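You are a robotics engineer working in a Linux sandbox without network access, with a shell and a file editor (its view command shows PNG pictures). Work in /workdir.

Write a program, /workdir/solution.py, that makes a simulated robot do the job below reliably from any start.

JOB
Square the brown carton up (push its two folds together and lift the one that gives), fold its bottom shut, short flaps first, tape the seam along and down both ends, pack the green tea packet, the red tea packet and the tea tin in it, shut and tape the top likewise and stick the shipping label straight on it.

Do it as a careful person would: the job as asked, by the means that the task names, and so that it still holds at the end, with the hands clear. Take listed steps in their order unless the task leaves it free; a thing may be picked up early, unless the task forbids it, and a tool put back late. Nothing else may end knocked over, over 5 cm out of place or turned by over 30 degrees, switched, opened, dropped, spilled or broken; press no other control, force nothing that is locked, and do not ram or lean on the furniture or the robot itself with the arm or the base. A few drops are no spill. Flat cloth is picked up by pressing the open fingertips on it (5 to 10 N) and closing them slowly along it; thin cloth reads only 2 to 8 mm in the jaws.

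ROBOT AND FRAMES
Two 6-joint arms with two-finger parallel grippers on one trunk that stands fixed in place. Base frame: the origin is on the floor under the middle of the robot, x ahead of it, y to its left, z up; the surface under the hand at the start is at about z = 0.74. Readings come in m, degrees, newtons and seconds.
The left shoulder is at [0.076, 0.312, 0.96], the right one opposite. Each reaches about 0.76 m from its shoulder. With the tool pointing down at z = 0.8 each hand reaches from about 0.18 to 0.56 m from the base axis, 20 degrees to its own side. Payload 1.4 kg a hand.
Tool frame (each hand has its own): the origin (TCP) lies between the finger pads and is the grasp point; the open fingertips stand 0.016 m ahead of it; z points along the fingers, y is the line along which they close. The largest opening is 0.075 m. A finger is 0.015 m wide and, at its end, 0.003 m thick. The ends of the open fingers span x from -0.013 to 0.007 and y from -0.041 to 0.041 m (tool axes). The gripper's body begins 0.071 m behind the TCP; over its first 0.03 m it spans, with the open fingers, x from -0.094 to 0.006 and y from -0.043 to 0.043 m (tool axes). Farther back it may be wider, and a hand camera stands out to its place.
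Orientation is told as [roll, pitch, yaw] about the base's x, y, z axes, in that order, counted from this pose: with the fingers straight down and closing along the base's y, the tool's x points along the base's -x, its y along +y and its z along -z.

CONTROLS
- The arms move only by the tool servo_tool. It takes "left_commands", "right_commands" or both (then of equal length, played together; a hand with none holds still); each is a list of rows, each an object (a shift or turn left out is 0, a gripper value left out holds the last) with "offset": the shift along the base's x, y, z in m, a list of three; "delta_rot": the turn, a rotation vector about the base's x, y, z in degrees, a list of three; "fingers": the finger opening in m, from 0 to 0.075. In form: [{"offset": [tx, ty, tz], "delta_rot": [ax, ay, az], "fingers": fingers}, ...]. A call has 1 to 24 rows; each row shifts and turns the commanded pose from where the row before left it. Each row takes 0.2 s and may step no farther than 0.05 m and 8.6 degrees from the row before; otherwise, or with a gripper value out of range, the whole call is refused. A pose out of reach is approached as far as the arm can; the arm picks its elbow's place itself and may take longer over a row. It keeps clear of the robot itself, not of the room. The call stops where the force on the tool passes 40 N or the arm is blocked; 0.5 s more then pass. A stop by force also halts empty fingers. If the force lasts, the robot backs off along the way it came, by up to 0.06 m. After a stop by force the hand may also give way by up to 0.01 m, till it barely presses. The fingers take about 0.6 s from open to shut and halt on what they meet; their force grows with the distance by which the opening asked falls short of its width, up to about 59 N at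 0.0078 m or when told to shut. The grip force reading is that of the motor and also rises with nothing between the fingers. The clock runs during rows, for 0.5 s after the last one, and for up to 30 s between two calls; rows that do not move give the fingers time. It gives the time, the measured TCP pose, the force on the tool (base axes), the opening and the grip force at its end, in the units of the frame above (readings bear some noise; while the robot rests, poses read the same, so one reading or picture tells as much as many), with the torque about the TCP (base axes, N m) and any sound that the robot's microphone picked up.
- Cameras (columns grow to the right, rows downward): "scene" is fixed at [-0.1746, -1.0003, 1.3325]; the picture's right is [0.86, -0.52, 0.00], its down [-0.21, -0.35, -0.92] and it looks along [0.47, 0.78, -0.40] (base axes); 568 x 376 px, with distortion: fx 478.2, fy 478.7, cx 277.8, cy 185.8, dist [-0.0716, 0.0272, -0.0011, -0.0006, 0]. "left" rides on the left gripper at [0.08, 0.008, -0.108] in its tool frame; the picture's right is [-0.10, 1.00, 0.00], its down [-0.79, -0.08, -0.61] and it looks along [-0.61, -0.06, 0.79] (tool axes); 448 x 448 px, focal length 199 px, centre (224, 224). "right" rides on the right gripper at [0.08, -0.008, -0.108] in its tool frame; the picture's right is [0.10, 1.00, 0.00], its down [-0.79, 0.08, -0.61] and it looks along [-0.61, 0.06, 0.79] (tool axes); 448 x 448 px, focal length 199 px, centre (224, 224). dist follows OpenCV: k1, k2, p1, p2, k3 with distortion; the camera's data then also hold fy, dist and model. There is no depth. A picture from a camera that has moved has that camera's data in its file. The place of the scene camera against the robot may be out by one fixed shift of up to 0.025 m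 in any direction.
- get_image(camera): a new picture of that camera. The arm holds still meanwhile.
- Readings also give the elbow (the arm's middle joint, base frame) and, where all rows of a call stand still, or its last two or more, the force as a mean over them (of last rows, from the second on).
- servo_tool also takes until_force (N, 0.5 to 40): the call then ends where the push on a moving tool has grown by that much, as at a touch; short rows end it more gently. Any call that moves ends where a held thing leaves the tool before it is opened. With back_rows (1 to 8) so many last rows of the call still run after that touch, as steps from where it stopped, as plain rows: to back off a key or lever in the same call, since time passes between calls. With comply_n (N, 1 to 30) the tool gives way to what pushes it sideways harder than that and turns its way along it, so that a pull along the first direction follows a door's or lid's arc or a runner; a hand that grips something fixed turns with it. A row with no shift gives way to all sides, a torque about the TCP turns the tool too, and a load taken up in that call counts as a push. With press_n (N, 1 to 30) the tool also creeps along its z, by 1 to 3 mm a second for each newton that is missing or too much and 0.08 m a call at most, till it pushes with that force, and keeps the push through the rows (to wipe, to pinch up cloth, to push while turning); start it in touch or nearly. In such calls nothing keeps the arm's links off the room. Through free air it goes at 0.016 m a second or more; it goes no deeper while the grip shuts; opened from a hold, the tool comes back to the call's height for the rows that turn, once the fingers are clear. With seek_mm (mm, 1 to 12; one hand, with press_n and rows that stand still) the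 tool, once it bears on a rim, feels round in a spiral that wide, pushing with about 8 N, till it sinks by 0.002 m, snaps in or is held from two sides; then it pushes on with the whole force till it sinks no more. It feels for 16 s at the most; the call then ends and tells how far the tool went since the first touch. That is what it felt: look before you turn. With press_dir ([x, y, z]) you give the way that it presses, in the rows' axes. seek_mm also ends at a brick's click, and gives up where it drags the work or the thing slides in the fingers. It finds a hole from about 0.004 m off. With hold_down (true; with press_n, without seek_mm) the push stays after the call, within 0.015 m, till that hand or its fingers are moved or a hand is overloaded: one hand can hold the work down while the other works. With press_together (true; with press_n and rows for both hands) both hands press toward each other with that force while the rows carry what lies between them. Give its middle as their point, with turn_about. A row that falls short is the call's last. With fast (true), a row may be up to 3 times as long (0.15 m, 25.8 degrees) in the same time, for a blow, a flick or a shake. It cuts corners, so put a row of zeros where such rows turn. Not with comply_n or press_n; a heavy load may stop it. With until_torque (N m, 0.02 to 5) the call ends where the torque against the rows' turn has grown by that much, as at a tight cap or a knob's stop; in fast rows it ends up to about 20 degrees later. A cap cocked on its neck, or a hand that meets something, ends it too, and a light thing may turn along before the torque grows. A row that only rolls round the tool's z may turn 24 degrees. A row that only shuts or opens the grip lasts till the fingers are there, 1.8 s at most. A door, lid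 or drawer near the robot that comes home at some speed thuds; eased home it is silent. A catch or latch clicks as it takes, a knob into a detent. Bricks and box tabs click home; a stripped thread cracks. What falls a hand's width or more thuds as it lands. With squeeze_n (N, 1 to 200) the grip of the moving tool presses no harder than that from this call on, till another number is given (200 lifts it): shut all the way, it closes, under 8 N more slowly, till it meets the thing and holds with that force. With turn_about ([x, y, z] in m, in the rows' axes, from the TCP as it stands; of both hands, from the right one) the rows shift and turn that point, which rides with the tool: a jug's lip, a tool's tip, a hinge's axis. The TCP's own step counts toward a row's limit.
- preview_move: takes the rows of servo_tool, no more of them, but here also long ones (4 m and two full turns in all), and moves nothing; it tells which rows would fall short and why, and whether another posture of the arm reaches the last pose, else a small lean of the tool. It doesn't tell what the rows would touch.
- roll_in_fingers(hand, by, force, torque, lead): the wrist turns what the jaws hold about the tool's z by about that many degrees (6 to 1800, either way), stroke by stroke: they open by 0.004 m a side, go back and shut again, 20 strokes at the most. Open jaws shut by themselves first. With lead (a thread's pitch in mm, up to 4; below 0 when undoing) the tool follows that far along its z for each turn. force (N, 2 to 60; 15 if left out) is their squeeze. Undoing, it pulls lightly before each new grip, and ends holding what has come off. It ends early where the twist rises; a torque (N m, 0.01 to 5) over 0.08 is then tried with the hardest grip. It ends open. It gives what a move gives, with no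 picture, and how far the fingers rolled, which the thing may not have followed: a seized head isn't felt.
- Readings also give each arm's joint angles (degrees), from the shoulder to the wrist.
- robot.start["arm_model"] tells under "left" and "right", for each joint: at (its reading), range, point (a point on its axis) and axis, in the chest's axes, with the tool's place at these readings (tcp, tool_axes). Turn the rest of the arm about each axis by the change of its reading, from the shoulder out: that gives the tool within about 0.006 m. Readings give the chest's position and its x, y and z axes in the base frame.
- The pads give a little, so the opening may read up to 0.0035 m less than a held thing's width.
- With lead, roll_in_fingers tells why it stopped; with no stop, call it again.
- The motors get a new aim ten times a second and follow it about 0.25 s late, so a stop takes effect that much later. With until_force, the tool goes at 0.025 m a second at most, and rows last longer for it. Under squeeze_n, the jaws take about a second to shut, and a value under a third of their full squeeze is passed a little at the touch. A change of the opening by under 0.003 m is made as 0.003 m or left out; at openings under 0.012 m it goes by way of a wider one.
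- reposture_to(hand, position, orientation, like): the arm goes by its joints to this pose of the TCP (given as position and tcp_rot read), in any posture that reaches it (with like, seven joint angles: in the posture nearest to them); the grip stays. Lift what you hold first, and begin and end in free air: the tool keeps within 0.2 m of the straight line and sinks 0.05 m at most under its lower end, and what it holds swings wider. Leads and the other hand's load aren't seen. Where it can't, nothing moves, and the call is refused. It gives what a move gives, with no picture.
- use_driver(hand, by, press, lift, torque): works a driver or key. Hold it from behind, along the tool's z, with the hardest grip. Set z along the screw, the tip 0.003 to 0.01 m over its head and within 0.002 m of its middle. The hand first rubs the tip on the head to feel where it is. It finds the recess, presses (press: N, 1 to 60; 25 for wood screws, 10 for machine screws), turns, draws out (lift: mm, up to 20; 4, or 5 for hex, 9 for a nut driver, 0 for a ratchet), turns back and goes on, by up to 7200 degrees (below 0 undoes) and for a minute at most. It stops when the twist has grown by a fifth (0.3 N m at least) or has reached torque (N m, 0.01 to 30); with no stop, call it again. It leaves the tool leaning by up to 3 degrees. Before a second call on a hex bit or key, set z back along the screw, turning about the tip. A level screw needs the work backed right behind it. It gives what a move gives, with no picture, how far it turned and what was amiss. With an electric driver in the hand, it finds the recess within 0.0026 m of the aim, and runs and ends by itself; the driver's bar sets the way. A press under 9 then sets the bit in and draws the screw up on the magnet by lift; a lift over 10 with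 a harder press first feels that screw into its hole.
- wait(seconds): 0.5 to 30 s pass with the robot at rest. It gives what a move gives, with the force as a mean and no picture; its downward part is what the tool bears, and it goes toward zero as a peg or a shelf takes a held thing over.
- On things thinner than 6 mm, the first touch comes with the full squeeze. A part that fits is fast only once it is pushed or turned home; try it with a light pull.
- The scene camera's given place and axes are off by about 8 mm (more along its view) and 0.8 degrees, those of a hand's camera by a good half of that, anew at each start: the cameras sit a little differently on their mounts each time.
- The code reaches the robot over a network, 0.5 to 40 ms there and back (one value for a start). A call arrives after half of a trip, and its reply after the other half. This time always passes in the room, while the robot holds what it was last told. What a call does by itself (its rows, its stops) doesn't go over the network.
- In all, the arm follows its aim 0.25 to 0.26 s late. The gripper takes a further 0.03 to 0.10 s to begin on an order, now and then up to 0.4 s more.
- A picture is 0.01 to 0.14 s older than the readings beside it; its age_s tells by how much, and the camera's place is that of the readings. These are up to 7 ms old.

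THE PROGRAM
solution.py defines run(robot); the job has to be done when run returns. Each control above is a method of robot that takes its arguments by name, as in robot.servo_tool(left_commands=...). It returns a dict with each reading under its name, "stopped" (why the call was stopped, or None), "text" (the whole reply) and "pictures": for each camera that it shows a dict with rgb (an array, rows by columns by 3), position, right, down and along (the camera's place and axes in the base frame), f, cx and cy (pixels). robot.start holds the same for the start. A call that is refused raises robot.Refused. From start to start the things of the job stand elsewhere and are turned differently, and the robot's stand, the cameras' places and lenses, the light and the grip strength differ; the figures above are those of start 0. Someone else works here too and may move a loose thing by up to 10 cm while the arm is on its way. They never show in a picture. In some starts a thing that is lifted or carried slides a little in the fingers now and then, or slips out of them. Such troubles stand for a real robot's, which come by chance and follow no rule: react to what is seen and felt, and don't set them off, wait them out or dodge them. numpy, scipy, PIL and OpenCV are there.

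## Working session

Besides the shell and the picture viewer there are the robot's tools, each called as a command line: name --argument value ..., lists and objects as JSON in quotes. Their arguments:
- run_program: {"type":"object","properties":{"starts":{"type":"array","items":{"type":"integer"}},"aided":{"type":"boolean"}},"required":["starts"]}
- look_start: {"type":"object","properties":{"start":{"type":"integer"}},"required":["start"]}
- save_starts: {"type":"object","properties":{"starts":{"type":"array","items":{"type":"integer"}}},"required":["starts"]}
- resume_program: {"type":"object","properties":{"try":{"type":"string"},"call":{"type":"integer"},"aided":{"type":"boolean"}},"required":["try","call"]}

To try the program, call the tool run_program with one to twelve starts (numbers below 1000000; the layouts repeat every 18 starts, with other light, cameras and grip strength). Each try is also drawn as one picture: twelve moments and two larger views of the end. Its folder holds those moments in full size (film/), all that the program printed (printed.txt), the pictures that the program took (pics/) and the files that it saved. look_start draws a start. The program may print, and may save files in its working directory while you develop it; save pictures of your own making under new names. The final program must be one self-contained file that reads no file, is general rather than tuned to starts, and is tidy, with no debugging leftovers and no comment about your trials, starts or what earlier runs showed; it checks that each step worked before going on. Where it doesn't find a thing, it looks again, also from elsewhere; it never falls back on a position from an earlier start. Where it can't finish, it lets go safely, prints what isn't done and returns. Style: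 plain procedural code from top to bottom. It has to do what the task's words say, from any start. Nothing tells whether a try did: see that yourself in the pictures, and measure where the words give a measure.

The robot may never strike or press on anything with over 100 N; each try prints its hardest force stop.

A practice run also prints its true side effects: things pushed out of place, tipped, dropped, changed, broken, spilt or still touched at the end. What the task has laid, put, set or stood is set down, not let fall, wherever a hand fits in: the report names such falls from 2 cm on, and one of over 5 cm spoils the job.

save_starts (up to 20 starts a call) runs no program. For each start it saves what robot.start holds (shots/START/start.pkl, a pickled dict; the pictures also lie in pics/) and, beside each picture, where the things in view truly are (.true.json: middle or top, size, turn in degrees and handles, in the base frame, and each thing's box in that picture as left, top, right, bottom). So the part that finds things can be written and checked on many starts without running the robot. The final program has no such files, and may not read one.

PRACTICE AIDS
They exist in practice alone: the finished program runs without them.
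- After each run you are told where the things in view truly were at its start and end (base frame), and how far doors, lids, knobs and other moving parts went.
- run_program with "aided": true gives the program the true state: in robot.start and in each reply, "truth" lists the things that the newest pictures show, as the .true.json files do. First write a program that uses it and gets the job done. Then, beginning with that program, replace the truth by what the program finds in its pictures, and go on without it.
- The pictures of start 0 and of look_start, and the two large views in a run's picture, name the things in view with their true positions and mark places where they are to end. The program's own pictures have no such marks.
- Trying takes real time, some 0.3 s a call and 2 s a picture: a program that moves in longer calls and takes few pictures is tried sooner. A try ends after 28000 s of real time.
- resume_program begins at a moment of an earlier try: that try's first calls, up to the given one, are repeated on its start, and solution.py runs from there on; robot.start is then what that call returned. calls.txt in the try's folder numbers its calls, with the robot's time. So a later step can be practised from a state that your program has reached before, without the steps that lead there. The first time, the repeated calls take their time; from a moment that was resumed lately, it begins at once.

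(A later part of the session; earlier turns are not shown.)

```bash
cd /workdir; ls; wc -l src/*.py dev/*.py; cat dev/build.sh; cat src/1_base.py src/2_things.py
```

```text
dev
pics
runs
shots
solution.py
src
start0
   213 src/1_base.py
   106 src/2_things.py
   310 src/3_vision.py
   288 src/4_motion.py
   168 src/5_survey.py
   130 src/6_square.py
   123 src/7_fold.py
    28 src/9_run.py
    25 dev/col.py
    39 dev/dry.py
    28 dev/fake.py
   223 dev/job.py
    55 dev/kin.py
   180 dev/lib.py
  1366 dev/main.py
    21 dev/mont.py
    13 dev/ortho.py
    24 dev/s1.py
     9 dev/s2.py
    23 dev/s3.py
    10 dev/s4.py
    16 dev/s5.py
    28 dev/s6.py
    36 dev/see.py
   103 dev/spy.py
   101 dev/vis.py
  3666 total
#!/bin/sh
cat /workdir/src/[0-9]*.py > /workdir/dev/main.py
"""Sets a flat carton up, tapes its bottom, packs the tea, tapes its top and labels it.

Lengths are in m, angles in degrees, forces in N, places in the base frame. The things are
found by fitting their edges to the pictures, and the same fit calibrates the arms and the
cameras. The carton's own axes are `along` (its length, to the left), `across` (its width,
away from the robot) and up.
"""
import re
from collections import namedtuple
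from functools import lru_cache
from types import SimpleNamespace

import cv2
import numpy as np
from scipy.spatial.transform import Rotation

X, Y, Z = EYE = np.eye(3)
TABLE = 0.74
SIDES = {"left": 1, "right": -1}
OTHER = {"left": "right", "right": "left"}
OPEN = 0.075

S = SimpleNamespace()  # all that is known of the robot and the room

Solid = namedtuple("Solid", "centre axes half colour round", defaults=(None, False))
Aim = namedtuple("Aim", "point axes force opening", defaults=(0 * Z, None))


class Trouble(Exception):
    """A step did not work."""


# ---------------------------------------------------------------- geometry

def unit(vector):
    return vector / np.linalg.norm(vector, axis=-1, keepdims=True)


def turn(vector):
    """The matrices of rotation vectors."""
    vector = np.radians(vector)
    angle = np.linalg.norm(vector, axis=-1)[..., None, None] / np.pi
    skew = np.cross(EYE, vector[..., None, :])
    return EYE + np.sinc(angle) * skew + np.sinc(angle / 2) ** 2 / 2 * skew @ skew


def turn_between(start, end):
    """The rotation vectors that take one set of axes to another."""
    return Rotation.from_matrix(end @ np.swapaxes(start, -1, -2)).as_rotvec(degrees=True)


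def apply(axes, vector):
    return (axes @ np.asarray(vector)[..., None])[..., 0]


def swing(first, second, angle):
    """The direction that lies `angle` from `first`, toward `second`."""
    return np.cos(np.radians(angle)) * first + np.sin(np.radians(angle)) * second


def heading(vector):
    return np.degrees(np.arctan2(vector[..., 1], vector[..., 0]))


def wrap(angle, period=360):
    return (angle + period / 2) % period - period / 2


def pointing(tilt, toward, roll):
    """Tool axes whose fingers lean from straight down toward a heading."""
    return turn(np.multiply.outer(toward, Z)) @ turn(np.multiply.outer(180 - tilt, Y)) @ turn(np.multiply.outer(roll, Z))


def leaning(along, sideways, ahead, twist):
    """Tool axes that point down and close along a direction, then lean toward it, lean ahead and twist."""
    return turn((heading(along) - 90 + twist) * Z) @ turn((180 - ahead) * Y) @ turn(-sideways * X)


def box(low, high, colour=None):
    low, high = np.array(low, float), np.array(high, float)
    return Solid((low + high) / 2, EYE, tuple((high - low) / 2), colour)


def corners(solids):
    signs = np.array([(x, y, z) for x in (-1, 1) for y in (-1, 1) for z in (-1, 1)])
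    return np.vstack([s.centre + (signs * s.half) @ s.axes.T for s in solids])


def clearance(balls, solids):
    """How far each ball (x, y, z, radius) is from the nearest solid."""
    least = np.full(balls.shape[:-1], 1.0)
    for s in solids:
        beyond = np.abs((balls[..., :3] - s.centre) @ s.axes) - s.half
        if s.round:
            beyond[..., 0] = np.linalg.norm(beyond[..., :2] + s.half[0], axis=-1) - s.half[0]
            beyond[..., 1] = -1
        least = np.minimum(least, np.linalg.norm(np.maximum(beyond, 0), axis=-1) + np.minimum(beyond.max(-1), 0))
    return least - balls[..., 3]


def ball_gap(first, second):
    apart = np.linalg.norm(first[..., :, None, :3] - second[..., None, :, :3], axis=-1)
    return (apart - first[..., :, None, 3] - second[..., None, :, 3]).min((-1, -2))


# ---------------------------------------------------------------- the arms

FEET = {"left": np.array([0.06, 0.3, 0.96]), "right": np.array([0.06, -0.3, 0.96])}
SHOULDER, UPPER_ARM, FOREARM, WRIST, HAND, CRANK, ELBOW_BEND = 0.02, 0.264, 0.2523, 0.074, 0.1663, 0.044, 13.77
LOWEST = np.array([-148, -88, 25, -88, 2, -118])
HIGHEST = np.array([173, 118, 175, 88, 178, 118])
STIFFNESS = np.array([300, 330, 200, 20, 13, 9])  # N m per radian
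FRICTION_LAG = np.array([0.05, 0.15, 0.15, 0.6, 0.7, 0.7])
FINGERTIP = np.array([-0.002, 0, 0.016])

# The calibration holds for each arm the errors of its joints (6), of its foot's place (3) and
# lean (2) and of its camera's place (3) and turn (3); then those of the scene camera (3 + 3).
SLOTS = {"left": slice(0, 17), "right": slice(17, 34), "scene": slice(34, 40)}
ARM_DOUBT = [1, 1.2, 1.2, 2.5, 2.5, 2.5] + [0.004] * 3 + [0.4] * 2 + [0.006] * 3 + [0.3] * 3
CALIBRATION_DOUBT = np.array(ARM_DOUBT * 2 + [0.012] * 3 + [0.6] * 3)
NOMINAL = np.zeros(17)


def arm(hand, joints, errors=None):
    """The shoulder, elbow, forearm end and wrist, the TCP and the tool axes at joint readings."""
    errors = S.calibration[SLOTS[hand]] if errors is None else errors
    yaw, lift, elbow, pitch, side, roll = np.moveaxis(joints + errors[:6], -1, 0)[..., None]
    lean = turn([errors[9], errors[10], 0])
    out, left, up = swing(X, Y, yaw) @ lean.T, swing(Y, -X, yaw) @ lean.T, lean[:, 2]
    pitch = lift + elbow + pitch
    points = [FEET[hand] + errors[6:9] + SHOULDER * out]
    for length, angle in ((UPPER_ARM, lift), (FOREARM, lift + elbow - ELBOW_BEND), (WRIST, pitch)):
        points.append(points[-1] + length * swing(up, out, angle))
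    x, y, z = swing(out, -up, pitch), swing(swing(up, out, pitch), left, side), swing(-left, swing(up, out, pitch), side)
    x, y = swing(x, y, roll), swing(y, -x, roll)
    return points, points[-1] + HAND * z + CRANK * x, np.stack([x, y, z], -1)


def solve(hand, tcp, axes, errors=None):
    """The joint readings for tool poses, and the degrees left to the nearest joint limit."""
    errors = S.calibration[SLOTS[hand]] if errors is None else errors
    lean = turn([errors[9], errors[10], 0])
    x, z = axes[..., 0] @ lean, axes[..., 2] @ lean
    wrist = (tcp - FEET[hand] - errors[6:9]) @ lean - HAND * z - CRANK * x
    yaw = heading(wrist)
    out, left = swing(X, Y, yaw[..., None]), swing(Y, -X, yaw[..., None])
    pitch = np.arctan2((z * out).sum(-1), z[..., 2]) % (2 * np.pi)
    reach = (wrist * out).sum(-1) - SHOULDER - WRIST * np.sin(pitch)
    rise = wrist[..., 2] - WRIST * np.cos(pitch)
    stretch = (reach ** 2 + rise ** 2 - UPPER_ARM ** 2 - FOREARM ** 2) / (2 * UPPER_ARM * FOREARM)
    bend = np.arccos(np.clip(stretch, -1, 1))
    lift = np.degrees(np.arctan2(reach, rise) - np.arctan2(FOREARM * np.sin(bend), UPPER_ARM + FOREARM * np.cos(bend)))
    elbow, pitch = np.degrees(bend) + ELBOW_BEND, np.degrees(pitch)
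    unrolled = swing(out, -Z, pitch[..., None])
    roll = np.degrees(np.arctan2((np.cross(unrolled, x) * z).sum(-1), (unrolled * x).sum(-1)))
    side = np.degrees(np.arccos(np.clip(-(z * left).sum(-1), -1, 1)))
    joints = np.stack([yaw, lift, elbow, pitch - lift - elbow, side, roll], -1) - errors[:6]
    spare = np.minimum(joints - LOWEST, HIGHEST - joints).min(-1) - 100 * np.maximum(stretch - 1, 0)
    return joints, spare


def tool_at(hand, joints):
    """The working point and axes: those of the fingertips, or of what the hand carries."""
    _, tcp, axes = arm(hand, joints)
    point, frame = S.tool[hand]
    return tcp + axes @ point, axes @ frame


def joints_for(hand, points, axes):
    point, frame = S.tool[hand]
    return solve(hand, points - axes @ frame.T @ point, axes @ frame.T)


def reading(hand):
    axes = Rotation.from_euler("xyz", S.reply[hand + "_tcp_rot"], degrees=True).as_matrix() * [-1, 1, -1]
    return np.array(S.reply[hand + "_position"]), axes


def read_joints(hand):
    return solve(hand, *reading(hand), NOMINAL)[0]


def where(hand):
    return tool_at(hand, read_joints(hand))


TIP_BALLS = 6  # the first balls of a hand are the ends of its fingers


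def hand_balls(opening):
    finger = [(-0.002, 0.002, 0.010, 0.006), (-0.006, 0.003, -0.003, 0.010), (-0.013, 0.005, -0.022, 0.014),
              (-0.004, 0.009, -0.052, 0.015), (-0.035, 0.009, -0.055, 0.015)]
    balls = [(x, side * (opening / 2 + y), z, radius) for x, y, z, radius in finger for side in (-1, 1)]
    balls += [(x, y, -0.087, 0.02) for x in (-0.075, -0.044, -0.013) for y in (-0.025, 0.025)]
    balls += [(-0.044, 0, z, 0.035) for z in (-0.12, -0.155, -0.19)]
    balls += [(x, 0, -0.115, radius) for x, radius in ((0.015, 0.012), (0.05, 0.012), (0.086, 0.019))]
    return np.array(balls)


def arm_balls(hand, joints, opening=None):
    """Balls that cover the hand, the arm and what the hand carries."""
    points, tcp, axes = arm(hand, joints)
    local = np.vstack([hand_balls(S.opening[hand] if opening is None else opening), S.load[hand]])
    centres = [tcp[..., None, :] + local[:, :3] @ np.swapaxes(axes, -1, -2)]
    radii = list(local[:, 3])
    for start, end, count, radius in zip(points, points[1:], (4, 5, 2), (0.045, 0.042, 0.04)):
        share = np.linspace(0, 1, count + 1)[1:, None]
        centres.append(start[..., None, :] + share * (end - start)[..., None, :])
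        radii += [radius] * count
    centres = np.concatenate(centres, -2)
    return np.concatenate([centres, np.broadcast_to(radii, centres.shape[:-1])[..., None]], -1)


# ---------------------------------------------------------------- the things

# A thing's state begins with its place and its roll, pitch and yaw. The carton's goes on with
# the angle between its walls and with the angles of its flaps (0 is open, 90 is shut).
ROLL, YAW, WALLS = 3, 5, 6
BOTTOM, TOP = np.arange(7, 11), np.arange(11, 15)  # two long flaps, then two short ones
LENGTH, WIDTH, LONG_HINGE, SHORT_HINGE, FLAP, CARD = 0.21, 0.15, 0.0505, 0.047, 0.075, 0.0033
BOARD_TOP = TABLE + 0.008
GUN_HEIGHT = BOARD_TOP + 0.029
ITEMS = ("green tea packet", "red tea packet", "tea tin")


def disc(x, y, low, high, radius, colour):
    return Solid(np.array([x, y, (low + high) / 2]), EYE, (radius, radius, (high - low) / 2), colour, True)


SHAPES = {
    "green tea packet": [box((-0.0475, -0.026, 0), (0.0475, 0.026, 0.04), "green")],
    "red tea packet": [box((-0.0475, -0.026, 0), (0.0475, 0.026, 0.04), "red")],
    "tea tin": [disc(0, 0, 0, 0.041, 0.025, "yellow")],
    "feeder": [box((-0.023, -0.059, 0), (0.084, 0.059, 0.0735), "black"), box((-0.057, -0.038, 0.0735), (0.057, 0.038, 0.0755), "white")],
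    "label": [box((-0.057, -0.038, -0.0005), (0.057, 0.038, 0.0005), "white")],
    "tea board": [box((-0.165, -0.11, 0), (0.165, 0.11, 0.008), "card")],
    "gun board": [box((-0.165, -0.1, 0), (0.165, 0.1, 0.008), "card")],
    "tape gun": [box((-0.29, 0.0255, -0.019), (-0.166, 0.0465, 0.0155), "red"),  # the handle; the roller is the origin
                 disc(-0.1055, 0.0608, -0.022, 0.0245, 0.0536, "tape"),
                 disc(-0.1055, 0.0608, 0.021, 0.0259, 0.0368, "red"),
                 disc(0, 0, -0.024, 0.025, 0.012, None)],
}
ROBOT_BODY = [box((-0.07, -0.4, 0.76), (0.17, 0.4, 0.83)), box((-0.06, -0.03, 0.83), (0, 0.03, 1.5))]


def carton_plates(state):
    """Each wall followed by its bottom and top flap: front, back, left, right."""
    short, outward = swing(-X, Y, state[WALLS]), swing(Y, X, state[WALLS])
    walls = [(-WIDTH / 2 * short, X, -Y, LENGTH, LONG_HINGE), (WIDTH / 2 * short, X, Y, LENGTH, LONG_HINGE),
             (LENGTH / 2 * X, short, outward, WIDTH, SHORT_HINGE), (-LENGTH / 2 * X, short, -outward, WIDTH, SHORT_HINGE)]
    plates = []
    for (middle, along, out, length, hinge), bottom, top in zip(walls, state[BOTTOM], state[TOP]):
        middle = middle + CARD / 2 * out
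        plates.append(Solid(middle, np.array([along, out, Z]).T, (length / 2, CARD / 2, hinge), "card"))
        for up, angle in ((-Z, bottom), (Z, top)):
            reach = swing(up, -out, angle)
            plates.append(Solid(middle + hinge * up + FLAP / 2 * reach, np.array([along, swing(out, up, angle), reach]).T,
                                (length / 2 - 0.003, CARD / 2, FLAP / 2), "card"))
    return plates


def axes_of(state):
    return turn(state[YAW] * Z) @ turn(state[4] * Y) @ turn(state[ROLL] * X)


def solids_of(name, state=None):
    state = S.things[name] if state is None else state
    axes = axes_of(state)
    shape = carton_plates(state) if name == "carton" else SHAPES[name]
    return [s._replace(centre=state[:3] + axes @ s.centre, axes=axes @ s.axes) for s in shape]


def resting(name, state):
    """The state raised or lowered till the thing stands on the table."""
    state = state.copy()
    state[2] += TABLE - corners(solids_of(name, state))[:, 2].min()
    return state


def all_solids(without=()):
    return [s for name in S.things if name not in without for s in solids_of(name)]


@lru_cache(None)
def rim(half, is_round):
    """Points on the edges of a box or a disc, each with the edge's direction."""
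    if is_round:
        angles = np.linspace(0, 360, int(half[0] * 700), endpoint=False)[:, None]
        return np.vstack([np.hstack([half[0] * swing(X, Y, angles) + up * half[2] * Z, swing(Y, -X, angles)]) for up in (-1, 1)])
    rows = []
    for axis in range(3):
        count = int(half[axis] / 0.005)
        for first, second in ((-1, -1), (-1, 1), (1, -1), (1, 1)):
            rows += [np.r_[np.roll([(2 * k + 1) / count - 1, first, second], axis) * half, EYE[axis]] for k in range(count)]
    return np.array(rows)


def outline(solids):
    rims = [rim(s.half, s.round) for s in solids]
    return (np.vstack([s.centre + r[:, :3] @ s.axes.T for s, r in zip(solids, rims)]),
            np.vstack([r[:, 3:] @ s.axes.T for s, r in zip(solids, rims)]))


def hidden(eye, points, solids):
    """Which points lie behind or in one of the solids."""
    covered = np.zeros(len(points), bool)
    for s in solids:
        start, ray, half = (eye - s.centre) @ s.axes, (points - eye) @ s.axes + 1e-12, np.array(s.half) - 0.0004
        first, second = (-half - start) / ray, (half - start) / ray
        enter, leave = np.minimum(first, second), np.maximum(first, second)
        if s.round:
            square = (ray[:, :2] ** 2).sum(1)
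            nearest = -ray[:, :2] @ start[:2] / square
            chord = np.sqrt(np.maximum(nearest ** 2 - (start[:2] @ start[:2] - half[0] ** 2) / square, 0))
            enter[:, 0], leave[:, 0] = nearest - chord, nearest + chord
        covered |= enter.max(1) < np.minimum(leave.min(1), 1)
    return covered
```

```bash
cd /workdir; cat src/3_vision.py src/4_motion.py
```

```text
# ---------------------------------------------------------------- pictures

def camera_pose(view, calibration):
    errors = calibration[SLOTS[view.camera]]
    if view.camera == "scene":
        return view.given[0] + errors[:3], turn(errors[3:]) @ view.given[1]
    _, tcp, axes = arm(view.camera, view.joints, errors)
    place, frame = S.mount[view.camera]
    return tcp + axes @ (place + errors[11:14]), axes @ turn(errors[14:]) @ frame


def place_camera(view):
    """Sets a picture's eye and axes from the calibration and the picture's own small error."""
    eye, axes = camera_pose(view, S.calibration)
    view.eye, view.axes = eye + view.error[:3], turn(view.error[3:]) @ axes


def camera_slopes(view):
    """How the camera's place and turn change with the calibration."""
    eye, axes = camera_pose(view, S.calibration)
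    slopes = np.zeros((6, 40))
    for k in range(40)[SLOTS[view.camera]]:
        moved, turned = camera_pose(view, S.calibration + 1e-4 * np.eye(40)[k])
        slopes[:, k] = np.r_[moved - eye, turn_between(axes, turned)] / 1e-4
    return slopes


def project(view, points):
    local = (points - view.eye) @ view.axes
    depth = np.maximum(local[..., 2], 0.01)
    x, y, lens = local[..., 0] / depth, local[..., 1] / depth, view.lens
    if lens.get("dist") is not None:
        k1, k2, p1, p2, k3 = lens["dist"]
        square = np.minimum(x * x + y * y, 2)
        scale = 1 + square * (k1 + square * (k2 + square * k3))
        x, y = (x * scale + 2 * p1 * x * y + p2 * (square + 2 * x * x), y * scale + p1 * (square + 2 * y * y) + 2 * p2 * x * y)
    return np.stack([lens["f"] * x + lens["cx"] - 0.5, lens.get("fy", lens["f"]) * y + lens["cy"] - 0.5], -1)


def pixel(image, places, *layer):
    x = np.clip(places[..., 0] + 0.5, 0, image.shape[1] - 1).astype(int)
    y = np.clip(places[..., 1] + 0.5, 0, image.shape[0] - 1).astype(int)
    return image[(y, x) + layer]


def mask_robot(view):
    """Marks the part of a picture that shows neither arm."""
    free = np.zeros(view.rgb.shape[:2], np.uint8)
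    free[4:-4, 4:-4] = 1
    for hand, (joints, opening) in view.arms.items():
        if hand == view.camera:
            _, tcp, axes = arm(hand, joints)
            finger = np.array([(0.009, -0.002, 0.019), (0.009, 0.006, 0.019), (-0.011, -0.002, 0.019), (0.012, 0.026, -0.052),
                               (0.012, 0.026, -0.07), (0.012, -0.002, -0.07), (-0.07, -0.002, -0.07)]) + opening / 2 * Y
            for side in (-1, 1):
                cv2.fillConvexPoly(free, cv2.convexHull(project(view, tcp + finger * [1, side, 1] @ axes.T).astype(np.int32)), 0)
            continue
        balls = arm_balls(hand, joints, opening)
        balls = np.vstack([balls[:len(hand_balls(0))], balls[-11:], [np.r_[FEET[hand] - k * Z, 0.05] for k in (-0.03, 0.02, 0.08)]])
        for ball, place in zip(balls, project(view, balls[:, :3])):
            depth = (ball[:3] - view.eye) @ view.axes[:, 2]
            if depth > 0.04:
                cv2.circle(free, (int(place[0]), int(place[1])), int(view.lens["f"] * (ball[3] + 0.006) / depth), 0, -1)
    view.free = free > 0


def make_view(camera, picture):
    rgb = picture["rgb"] if camera == "scene" else picture["rgb"][:290]
    shade = np.log(cv2.GaussianBlur(rgb.astype(np.float32), (0, 0), 0.7) + 12)
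    grey = shade.mean(2, keepdims=True)
    axes = Rotation.from_matrix(np.array([picture[k] for k in ("right", "down", "along")]).T).as_matrix()
    view = SimpleNamespace(camera=camera, rgb=rgb, lens=picture, given=(np.array(picture["position"]), axes),
                           shade=0.7 * grey + 2 * (shade - grey), error=np.zeros(6), maps={},
                           arms={hand: (read_joints(hand), S.reply[hand + "_finger_gap"]) for hand in SIDES})
    if camera != "scene":
        tcp, tool = reading(camera)
        place, frame = S.mount.setdefault(camera, (tool.T @ (view.given[0] - tcp), tool.T @ axes))
        view.joints = solve(camera, view.given[0] - axes @ frame.T @ place, axes @ frame.T, NOMINAL)[0]
    place_camera(view)
    mask_robot(view)
    return view


def snap(camera):
    return make_view(camera, S.robot.get_image(camera=camera)["pictures"][camera])


def ramp(value, low, high):
    return np.clip((value - low) / (high - low), 0, 1)


def colour_map(view, colour):
    """How well each pixel fits a colour, from 0 to 1."""
    if colour not in view.maps:
        hue, depth, light = cv2.split(cv2.cvtColor(cv2.blur(view.rgb.astype(np.float32) / 255, (3, 3)), cv2.COLOR_RGB2HSV))
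        if colour == "black":
            fits = ramp(light, 0.45, 0.3) * ramp(depth, 0.6, 0.45)
        elif colour == "white":
            fits = ramp(light, 0.45, 0.65) * ramp(depth, 0.25, 0.15)
        else:
            middle, width, least = {"card": (32, 12, 0.3), "tape": (30, 12, 0.6), "yellow": (53, 10, 0.42),
                                    "red": (0, 14, 0.35), "green": (130, 35, 0.3)}[colour]
            fits = ramp(np.abs(wrap(hue - middle)), width + 4, width - 4) * ramp(depth, least - 0.08, least + 0.08) * ramp(light, 0.1, 0.2)
        view.maps[colour] = fits.astype(np.float16)
    return view.maps[colour]


def edge_map(view, blur):
    """How near each pixel is to an edge, from 0 to 255, for eight directions of the edge."""
    if blur not in view.maps:
        across, down = (cv2.Sobel(view.shade, cv2.CV_32F, k, 1 - k, scale=0.25) for k in (1, 0))
        rise = [np.linalg.norm(swing(down, -across, 22.5 * k), axis=2).astype(np.float32) for k in range(8)]
        reach = np.ones((int(blur) // 2 * 2 + 1,) * 2, np.uint8)
        edges = [(255 * ramp(rise[k] - 2 * rise[k - 4], 0.03, 0.13)).astype(np.uint8) for k in range(8)]
        view.maps[blur] = np.dstack([cv2.GaussianBlur(cv2.dilate(edge, reach), (0, 0), blur / 2) for edge in edges])
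    return view.maps[blur]


def normals(view, points, directions):
    places = project(view, points)
    return places, unit((project(view, points + 0.001 * directions) - places)[..., ::-1] * [-1, 1] + 1e-9)


def edge_steps(view, places, normal, reach):
    """The picture's contrast along each normal, at every half pixel within reach."""
    steps = np.arange(-reach - 1, reach + 1.1, 0.5)
    line = places[:, None] + steps[:, None] * normal[:, None]
    shade = sum(cv2.remap(view.shade, (line + k * normal[:, None, ::-1] * [1, -1]).astype(np.float32), None,
                          cv2.INTER_LINEAR, borderMode=cv2.BORDER_REPLICATE) for k in (-1.5, 0, 1.5)) / 3
    return steps[2:-2], np.linalg.norm(shade[:, 4:] - shade[:, :-4], axis=2)


def match_edges(view, points, directions, reach):
    """The pixels from each point to the picture's edge, their weights, and pixels per m moved."""
    places, normal = normals(view, points, directions)
    steps, contrast = edge_steps(view, places, normal, reach + 1)
    before, middle, after = contrast[:, :-2], contrast[:, 1:-1], contrast[:, 2:]
    merit = (middle >= before) * (middle > after) * np.minimum(middle, 0.25) * np.exp(-1.4 * (steps[1:-1] / reach) ** 2)
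    best = np.arange(len(points)), merit.argmax(1)
    miss = steps[1:-1][best[1]] + np.clip((after - before)[best] / ((2 * middle - before - after)[best] + 1e-9), -1, 1) / 4
    weight = ramp(middle[best], 0.04, 0.12) * (merit[best] > 0) / (1 + (miss / (0.35 * reach)) ** 2)
    slopes = np.stack([((project(view, points + 1e-4 * axis) - places) * normal).sum(1) / 1e-4 for axis in EYE], 1)
    return miss, weight, slopes


def in_sight(view, points, solids):
    sight = pixel(view.free, project(view, points))
    sight[sight] = ~hidden(view.eye, points[sight], solids + ROBOT_BODY)
    return sight


# ---------------------------------------------------------------- finding things

def features(view, solids, blockers, most=120):
    """The edge points that a picture should show, and points inside the solids by colour."""
    points, directions = outline(solids)
    shown = np.flatnonzero(~hidden(view.eye, points, solids + blockers))
    shown = shown[::len(shown) // most + 1]
    patches = {}
    for s in solids:
        if s.colour:
            inner = s.centre + (rim(s.half, s.round)[:, :3] * 0.75) @ s.axes.T
            patches[s.colour] = np.vstack([patches.get(s.colour, inner[:0]), inner[~hidden(view.eye, inner, blockers + [b for b in solids if b.colour != s.colour])]])
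    return points[shown], directions[shown], {colour: p[::len(p) * 3 // most + 1] for colour, p in patches.items() if len(p)}


def evidence(view, feature, pivot, moves, blur):
    """How well a picture bears each move (shift and turn about a pivot) of the features out."""
    points, directions, patches = feature
    turns = np.swapaxes(turn(moves[:, 3:]), 1, 2).astype(np.float32)
    shifts = (pivot + moves[:, None, :3]).astype(np.float32)
    places, normal = normals(view, (points - pivot) @ turns + shifts, directions @ turns)
    direction = np.round(heading(normal) / 22.5 - 4).astype(int) % 8
    score = ((pixel(edge_map(view, blur), places, direction) / 255 - 0.25) * pixel(view.free, places)).sum(1) / max(len(points), 40)
    for colour, inner in patches.items():
        places = project(view, (inner - pivot) @ turns + shifts)
        score += ((pixel(colour_map(view, colour), places) - 0.45) * pixel(view.free, places)).sum(1) / max(len(inner), 15) / len(patches)
    return score


def anneal(score, moves, fine):
    """The best move: tries the given ones, then ever closer round the best of them."""
    random = np.random.default_rng(0)
    for blur, scale, keep in ((8, 4, 24), (6, 2, 12), (4, 1, 6), (2, 0.5, 3), (2, 0, 1)):
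        scores = np.concatenate([score(part, blur) for part in np.array_split(moves, len(moves) // 500 + 1)])
        best = moves[np.argsort(-scores)[:keep]]
        moves = np.vstack([best, np.repeat(best, 12 + 120 // keep, 0) + scale * fine * random.normal(size=(keep * (12 + 120 // keep), 6))])
    return best[0], scores.max()


def search(views, name, reach, twist):
    """Looks for a thing on the table, within a reach and a turn of where it is thought to be."""
    state = S.things[name]
    blockers = all_solids([name]) + ROBOT_BODY if np.max(reach) < 0.05 else []
    shown = [(view, features(view, solids_of(name), blockers)) for view in views]
    moves = np.random.default_rng(0).uniform(-1, 1, (int(300 + 12000 * np.max(reach)), 6)) * np.r_[reach * np.ones(2), 0, 0, 0, twist]
    moves[0] = 0
    move, score = anneal(lambda moves, blur: sum(evidence(view, feature, state[:3], moves, blur) for view, feature in shown),
                         moves, np.array([0.0025, 0.0025, 0, 0, 0, min(twist / 4, 2)]))
    state[:6] += move
    return score


def align(view, slack=0):
    """Turns and shifts a picture's camera till the known things fit; they may be off by `slack`."""
    view.error = np.zeros(6)
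    place_camera(view)
    slopes = camera_slopes(view)
    spread = slopes @ np.linalg.inv(S.information) @ slopes.T + np.diag(PICTURE_DOUBT ** 2 + [slack ** 2, slack ** 2, 0, 0, 0, 0])
    shown = [features(view, solids_of(name), all_solids([name]), 70) for name in S.things]
    moves = np.random.default_rng(0).multivariate_normal(np.zeros(6), spread, 1500)
    view.error = -anneal(lambda moves, blur: sum(evidence(view, feature, view.eye, moves, blur) for feature in shown),
                         moves, np.minimum(np.sqrt(np.diag(spread)) / 4, [0.0015] * 3 + [0.3] * 3))[0]
    place_camera(view)
    mask_robot(view)


PICTURE_DOUBT = np.array([0.0012] * 3 + [0.22] * 3)


def fit(views, doubts, reaches=(4, 3, 3, 2, 2), learn=False):
    """Fits things to the pictures' edges; `doubts` tells how far off each one's state may be.

    Gives for each thing the share of its edges that was found and how unsure its state stays.
    With `learn` the calibration keeps what the pictures tell about it."""
    free = [(name, k) for name, doubt in doubts.items() for k in np.flatnonzero(doubt)]
    first = 40 + len(free)
    size = first + 6 * len(views)
    calibration = S.calibration.copy()
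    for view in views:
        eye, axes = camera_pose(view, calibration)
        view.error = np.r_[view.eye - eye, turn_between(axes, view.axes)]
    offset = np.r_[np.zeros(first), np.concatenate([view.error for view in views])]
    slopes = [camera_slopes(view) for view in views]
    for reach in reaches:
        doubt = [[doubts[name][k] for name, k in free]]
        for view in views:
            stray = np.sqrt(1 + np.mean((view.error / PICTURE_DOUBT) ** 2) / 2)
            doubt.append(PICTURE_DOUBT * (0.1 if view.camera == "scene" else stray))
        normal = np.diag(np.r_[np.zeros(40), np.concatenate(doubt) ** -2.0])
        normal[:40, :40] = S.information
        pull = -normal @ offset
        solids, found = all_solids(), {}
        for view in views:
            place_camera(view)
        for name in doubts:
            points, directions = outline(solids_of(name))
            columns = [40 + i for i, (owner, _) in enumerate(free) if owner == name]
            motion = np.zeros((len(points), 3, len(columns)))
            for i, k in enumerate(np.flatnonzero(doubts[name])):
                nudged = S.things[name] + 1e-4 * np.eye(len(S.things[name]))[k]
                motion[:, :, i] = (outline(solids_of(name, nudged))[0] - points) / 1e-4
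            weights = [np.zeros(5)]
            for i, view in enumerate(views):
                sight = in_sight(view, points, solids)
                if sight.any():
                    miss, weight, slope = match_edges(view, points[sight], directions[sight], reach)
                    camera = -np.hstack([slope, np.radians(np.cross(points[sight] - view.eye, slope))])
                    rows = np.hstack([camera @ slopes[i], np.einsum("ni,nik->nk", slope, motion[sight]), camera])
                    used = np.r_[0:40, columns, first + 6 * i:first + 6 * i + 6].astype(int)
                    normal[np.ix_(used, used)] += rows.T @ (weight[:, None] * rows)
                    pull[used] += rows.T @ (weight * miss)
                    weights.append(weight)
            found[name] = np.concatenate(weights).mean()
        step = np.linalg.solve(normal, pull)
        offset += step
        S.calibration = calibration + offset[:40]
        for (name, k), change in zip(free, step[40:]):
            S.things[name][k] += change
        for view, error in zip(views, offset[first:].reshape(-1, 6)):
            view.error = error
    for view in views:
        place_camera(view)
    spread = np.linalg.inv(normal)
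    unsure = {name: np.zeros(len(doubt)) for name, doubt in doubts.items()}
    for i, (name, k) in enumerate(free):
        unsure[name][k] = np.sqrt(spread[40 + i, 40 + i])
    if learn:
        S.information = np.linalg.inv(spread[:40, :40] + np.diag((0.02 * CALIBRATION_DOUBT) ** 2))
    else:
        S.calibration = calibration
    return found, unsure


def calibrate_mount(hand, views):
    """Finds how a hand's camera sits from the edges of its own fingers."""
    lines = np.array([[(7, 2.6, 16), (8.5, 6.4, -12.1)], [(8.5, 6.4, -12.1), (9.8, 22.5, -53.5)], [(-7.2, 0, 13.3), (-33.1, 0, -24.4)]]) / 1000
< truncated lines 288-306 >
...an([rows.T @ (weight * miss) for miss, weight, _ in matches], 0) - prior @ errors)
    S.calibration[slots] = errors
    S.information[slots, slots] = np.linalg.inv(np.linalg.inv(normal) + np.diag([0.0006 ** 2] * 3 + [0.2 ** 2] * 3))


# ---------------------------------------------------------------- moving

def send(paths, openings, options):
    """Makes one call out of the first rows of joint angles. Gives how many of them it got through."""
    paths = {hand: np.vstack([S.sent[hand], path[:24]]) for hand, path in paths.items()}
    parts, commands = 1, {}
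    for hand, path in paths.items():
        _, tcp, axes = arm(hand, path, NOMINAL)
        length = np.maximum(np.linalg.norm(np.diff(tcp, axis=0), axis=1) / 0.045, np.linalg.norm(turn_between(axes[:-1], axes[1:]), axis=1) / 8)
        parts = np.maximum(parts, np.ceil(length).astype(int))
    times = np.concatenate([k + np.linspace(0, 1, count + 1)[1:] for k, count in enumerate(parts)])[:24]
    for hand, path in paths.items():
        rows = np.array([np.interp(np.r_[0, times], np.arange(len(path)), column) for column in path.T]).T
        _, tcp, axes = arm(hand, rows, NOMINAL)
        commands[hand + "_commands"] = [{"offset": shift.tolist(), "delta_rot": twist.tolist()}
                                        for shift, twist in zip(np.diff(tcp, axis=0), turn_between(axes[:-1], axes[1:]))]
        for row, time in zip(commands[hand + "_commands"], times):
            opening = openings[hand][int(np.ceil(time)) - 1]
            if opening is not None:
                row["fingers"] = S.opening[hand] = float(opening)
        S.sent[hand] = rows[-1]
    S.reply = S.robot.servo_tool(**commands, **options)
    S.heard += str(S.reply.get("heard") or "")
    if S.reply["stopped"]:
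        S.sent.update({hand: read_joints(hand) for hand in paths})
        row = re.search(r"row (\d+)", S.reply["stopped"])
        times = np.r_[0, times][:int(row[1]) if row else 1]
    return int(times[-1])


def play(paths, openings, **options):
    """Sends the arms along rows of joint angles. Gives why they were stopped, or None."""
    rows = {hand: [] for hand in paths}
    for hand, path in paths.items():
        for joints in path:
            S.trend[hand] = np.clip(S.trend[hand] + (joints - S.joints[hand]) / 0.8, -1, 1)
            S.joints[hand] = joints
            rows[hand].append(joints + FRICTION_LAG * S.trend[hand])
    done, stopped = 0, None
    while done < len(path) and not stopped:
        done += send({hand: rows[hand][done:] for hand in paths}, {hand: openings[hand][done:] for hand in paths}, options)
        stopped = S.reply["stopped"]
        if stopped and "held thing" in stopped and not S.carried:
            stopped = None  # the fingers only came off the carton
    if stopped:
        for hand in paths:
            resume_from_reading(hand)
    for hand, name in S.carried.items():
        point, axes = where(hand)
        S.things[name] = np.r_[point, Rotation.from_matrix(axes).as_euler("xyz", degrees=True)]
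    return stopped


def resume_from_reading(hand):
    S.sent[hand] = S.joints[hand] = read_joints(hand)
    S.bias[hand], S.trend[hand], S.aim[hand] = np.zeros(6), np.zeros(6), Aim(*where(hand))


def loaded(hand, joints, forces):
    """The joint angles to ask for so that the working point bears with these forces."""
    points = tool_at(hand, joints[:, None] + 0.01 * np.eye(7, 6))[0]
    torques = np.einsum("njk,nk->nj", (points[:, :6] - points[:, 6:]) / np.radians(0.01), forces)
    return joints + np.degrees(torques / STIFFNESS)


def move(*moments, step=0.025, **options):
    """Leads the hands in straight lines through the aims of the moments.

    A moment is a dict with an aim for each moving hand and, where that changes, the carton's state."""
    legs = {hand: [S.aim[hand]] + [moment[hand] for moment in moments] for hand in SIDES if hand in moments[0]}
    counts = 1
    for leg in legs.values():
        counts = np.maximum(counts, [int(max(np.linalg.norm(b.point - a.point) / step, np.linalg.norm(b.force - a.force) / 3,
                                             np.linalg.norm(turn_between(a.axes, b.axes)) / min(7, 400 * step)) + 0.99)
                                     for a, b in zip(leg, leg[1:])])
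    rows, openings = {}, {}
    for hand, leg in legs.items():
        points, axes, forces, openings[hand] = [], [], [], []
        for a, b, count in zip(leg, leg[1:], counts):
            share = np.linspace(0, 1, count + 1)[1:, None]
            points.append(a.point + share * (b.point - a.point))
            axes.append(turn(share * turn_between(a.axes, b.axes)) @ a.axes)
            forces.append(a.force + share * (b.force - a.force))
            openings[hand] += [b.opening] * count
        joints, spare = joints_for(hand, np.vstack(points), np.vstack(axes))
        if spare.min() < -2:
            raise Trouble(f"the {hand} hand cannot reach")
        rows[hand] = np.clip(loaded(hand, joints, np.vstack(forces)) + S.bias[hand], LOWEST - 5 * np.eye(6)[2], HIGHEST)
    S.aim.update({hand: leg[-1]._replace(opening=None) for hand, leg in legs.items()})
    stopped = play(rows, openings, **options)
    if "carton" in moments[-1]:
        S.things["carton"] = moments[-1]["carton"].copy()
    if stopped and "until_force" not in options:
        raise Trouble(f"the arm was stopped: {stopped}")
    return stopped


def use(hand, point=FINGERTIP, frame=EYE):
    """Makes another point and other axes of the tool the ones that aims refer to."""
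    old_point, old_frame = S.tool[hand]
    axes = S.aim[hand].axes @ old_frame.T
    S.aim[hand] = S.aim[hand]._replace(point=S.aim[hand].point + axes @ (point - old_point), axes=axes @ frame)
    S.tool[hand] = point, frame


def shifted(hand, shift, force=0 * Z, opening=None):
    return Aim(S.aim[hand].point + shift, S.aim[hand].axes, force, opening)


def trim(hands, gain=0.8, bearing=None):
    """Corrects for how far the hands are off their aims, but not in a direction where they bear."""
    for hand in hands:
        point, axes = S.aim[hand][:2]
        if bearing is not None:
            point = point + bearing * ((where(hand)[0] - point) @ bearing)
        S.bias[hand] = np.clip(S.bias[hand] + gain * (joints_for(hand, point, axes)[0] - read_joints(hand)), -6, 6)


def settle(*hands):
    """Brings hands that are in free air onto their aims."""
    for _ in range(3):
        if all(np.linalg.norm(where(hand)[0] - S.aim[hand].point) < 0.0015 for hand in hands):
            break
        trim(hands)
        move({hand: S.aim[hand] for hand in hands})


def grip(hand, opening, **options):
    """Opens or shuts the fingers and gives the gap that they reach."""
    play({hand: [S.joints[hand]] * 4}, {hand: [opening] * 4}, **options)
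    return S.reply[hand + "_finger_gap"]


def wait(seconds):
    S.reply = S.robot.wait(seconds=seconds)


def room(without=()):
    """What the arms keep clear of: the table, what stands behind the work, and the things."""
    lean = turn(20 * Y)
    back = Solid(np.array([S.far, 0, TABLE]) + 0.5 * lean[:, 0], lean, (0.5, 2, 2))
    return [box((0, -2, 0), (2, 2, TABLE)), back] + S.unknown + ROBOT_BODY[1:] + all_solids(list(without) + list(S.carried.values()))


def freedom(hand, joints, solids, opening=None):
    """How far an arm at these joint angles is from the solids and from the other arm."""
    balls = arm_balls(hand, joints, opening)
    plinth = clearance(balls[..., :-11, :], ROBOT_BODY[:1]).min(-1)
    return np.minimum(np.minimum(clearance(balls, solids).min(-1), plinth), ball_gap(balls, arm_balls(OTHER[hand], read_joints(OTHER[hand]))))


def route(hand, goal, opening):
    """A short smooth way in joint angles that keeps clear of everything, or None."""
    start, solids, random = read_joints(hand), room(), np.random.default_rng(0)
    opening = max(opening or 0, S.opening[hand])
    share = np.linspace(0, 1, 33)[:, None]
    blend = np.hstack([(1 - share) ** 3, 3 * share * (1 - share) ** 2, 3 * share ** 2 * (1 - share), share ** 3])
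    ends = freedom(hand, np.array([start, goal]), solids, opening) - 0.004
    needed = np.minimum(0.03, np.minimum(ends[0] + 0.2 * share[:, 0] ** 1.5, ends[1] + 0.2 * (1 - share[:, 0]) ** 1.5))
    controls = np.linspace(start, goal, 4)[None]
    for attempt in range(30):
        ways = blend @ controls
        lack = np.maximum(needed - freedom(hand, ways, solids, opening), 0).sum(1)
        lack += np.maximum(np.maximum(LOWEST - ways, ways - HIGHEST).max((1, 2)) - 2, 0) / 100
        best = np.argmin(lack * 1e4 + np.linalg.norm(np.diff(ways, axis=1), axis=2).sum(1))
        if lack[best] == 0:
            return ways[best]
        controls = controls[best] + random.normal(size=(24, 4, 6)) * [[0], [1], [1], [0]] * random.uniform(0, 25, (24, 1, 1))
        controls[0] = np.linalg.lstsq(blend, ways[best], rcond=None)[0]
    return None


def travel(moment, speed=7):
    """Takes the hands through free air to their aims, one after the other."""
    aims = {hand: moment[hand] for hand in SIDES if hand in moment}
    waiting = dict(aims)
    for hand in list(aims) * 3:
        if hand not in waiting:
            continue
        goal, spare = joints_for(hand, *aims[hand][:2])
        if spare < -2:
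            raise Trouble(f"the {hand} hand cannot reach")
        way = route(hand, goal, aims[hand].opening)
        if way is None:
            park(OTHER[hand])
            if OTHER[hand] in aims:
                waiting[OTHER[hand]] = aims[OTHER[hand]]
            continue
        follow(hand, way, aims[hand].opening, speed)
        del waiting[hand]
    if waiting:
        raise Trouble("no free way for the arm")


def follow(hand, way, opening=None, speed=7):
    length = np.r_[0, np.cumsum(np.abs(np.diff(way, axis=0)).max(1) + 1e-6)]
    marks = length[-1] * (1 - np.cos(np.linspace(0, np.pi, int(1.3 * length[-1] / speed) + 3)[1:])) / 2
    rows = np.array([np.interp(marks, length, column) for column in way.T]).T
    S.bias[hand], S.aim[hand] = np.zeros(6), Aim(*tool_at(hand, way[-1]))
    stopped = play({hand: rows}, {hand: [opening] * len(rows)})
    if stopped:
        raise Trouble(f"the arm was stopped: {stopped}")


def park(hand):
    """Draws an arm back to its own side."""
    way = route(hand, np.array([SIDES[hand] * 15, -25, 105, 60, 90, 0]), None)
    if way is None:
        raise Trouble("no free way for the arm")
    follow(hand, way)


def adapt(moments, leeway, tools=None, without=()):
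    """Turns the hands about their fingertips as little as reach and room ask for, through all moments.

    `leeway` gives for each hand the turns (in its axes) that cost 1 each. Gives the cost and the tools."""
    tools = {hand: (FINGERTIP, EYE) for hand in leeway} | (tools or {})
    solids = room(["carton", *without]) + ROBOT_BODY[:1]
    cartons = [solids_of("carton", moment.get("carton")) for moment in moments]
    columns = np.cumsum([0] + [len(turns) for turns in leeway.values()])

    def tool_for(hand, shares):
        twist = np.broadcast_to(EYE, (len(shares), 3, 3))
        for share, vector in zip(shares.T, leeway[hand]):
            twist = turn(-share[:, None] * vector) @ twist
        return FINGERTIP + twist @ (tools[hand][0] - FINGERTIP), twist @ tools[hand][1]

    def cost(trials):
        total, balls = (trials ** 2).sum(1), {}
        for hand, first, last in zip(leeway, columns, columns[1:]):
            point, frame = tool_for(hand, trials[:, first:last])
            opening = S.opening[hand]
            for k, moment in enumerate(moments):
                if hand in moment:
                    opening = opening if moment[hand].opening is None else moment[hand].opening
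                    axes = moment[hand].axes @ np.swapaxes(frame, 1, 2)
                    joints, spare = solve(hand, moment[hand].point - apply(axes, point), axes)
                    balls[hand, k] = arm_balls(hand, joints, opening)
                    gap = clearance(balls[hand, k][:, TIP_BALLS:len(hand_balls(0))], cartons[k] + solids).min(1)
                    gap = np.minimum(gap, clearance(balls[hand, k][:, -11:], cartons[k] + solids[:-1]).min(1) - 0.01)
                    gap = np.minimum(gap, clearance(balls[hand, k][:, 2:TIP_BALLS], solids[1:]).min(1) + 0.006)
                    if (OTHER[hand], k) in balls:
                        gap = np.minimum(gap, ball_gap(balls[hand, k], balls[OTHER[hand], k]) + 0.002)
                    total += (np.maximum(8 - spare, 0) / 2) ** 2 + (np.maximum(0.008 - gap, 0) / 0.003) ** 2
        return total

    random, best = np.random.default_rng(0), np.zeros((1, columns[-1]))
    for scale in (1, 1, 0.7, 0.5, 0.35, 0.25, 0.15, 0.1):
        if cost(best[:1])[0] < 0.3:
            break
        spread = scale * random.normal(size=(120, columns[-1])) * (random.random((120, columns[-1])) < 0.7)
        trials = np.vstack([best, best[random.integers(len(best), size=120)] + spread])
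        best = trials[np.argsort(cost(trials))[:5]]
    return cost(best[:1])[0], {hand: tuple(part[0] for part in tool_for(hand, best[:1, first:last]))
                               for hand, first, last in zip(leeway, columns, columns[1:])}


def viewpoint(hand, target, distance, near=None):
    """Joint angles near the given ones from which a hand's camera sees the target from above."""
    random, near = np.random.default_rng(0), read_joints(hand) if near is None else near
    tilt, toward, roll, stretch = random.uniform([0, -180, -180, 0.75], [65, 180, 180, 1.25], (12000, 4)).T
    axes = pointing(tilt, toward, roll) @ turn(7 * Y)
    joints, spare = solve(hand, target - apply(axes, S.mount[hand][0] + (distance * stretch)[:, None] * unit(Z - 0.12 * X)), axes)
    cost = (((joints - near) / [30, 40, 40, 40, 40, 50]) ** 2).sum(1) + (tilt / 40) ** 4 + ((stretch - 1) / 0.15) ** 2 + 1000 * (spare < 5)
    best = np.argsort(cost)[:150]
    cost = cost[best] + 1000 * np.maximum(0.04 - freedom(hand, joints[best], room()), 0)
    return joints[best[cost.argmin()]]


def glance(hand, target, distance, near=None):
    """Takes a hand's camera to where it sees the target, and a picture."""
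    travel({hand: Aim(*tool_at(hand, viewpoint(hand, target, distance, near)))})
    wait(0.5)
    return snap(hand)


def back_off():
    """Takes the hands out of touch."""
    for hand in SIDES:
        resume_from_reading(hand)
        if freedom(hand, S.joints[hand], room()) < 0.015:
            ways = [0.05 * unit(Z * rise - reading(hand)[1][:, 2]) for rise in (0.2, 1, 5)]
            joints, spare = joints_for(hand, S.aim[hand].point + ways, np.array([S.aim[hand].axes] * 3))
            best = np.argmax(freedom(hand, joints, room()) + np.minimum(spare, 0))
            play({hand: np.linspace(S.joints[hand], np.clip(joints[best], LOWEST, HIGHEST), 6)[1:]}, {hand: [None] * 5})
            resume_from_reading(hand)
```

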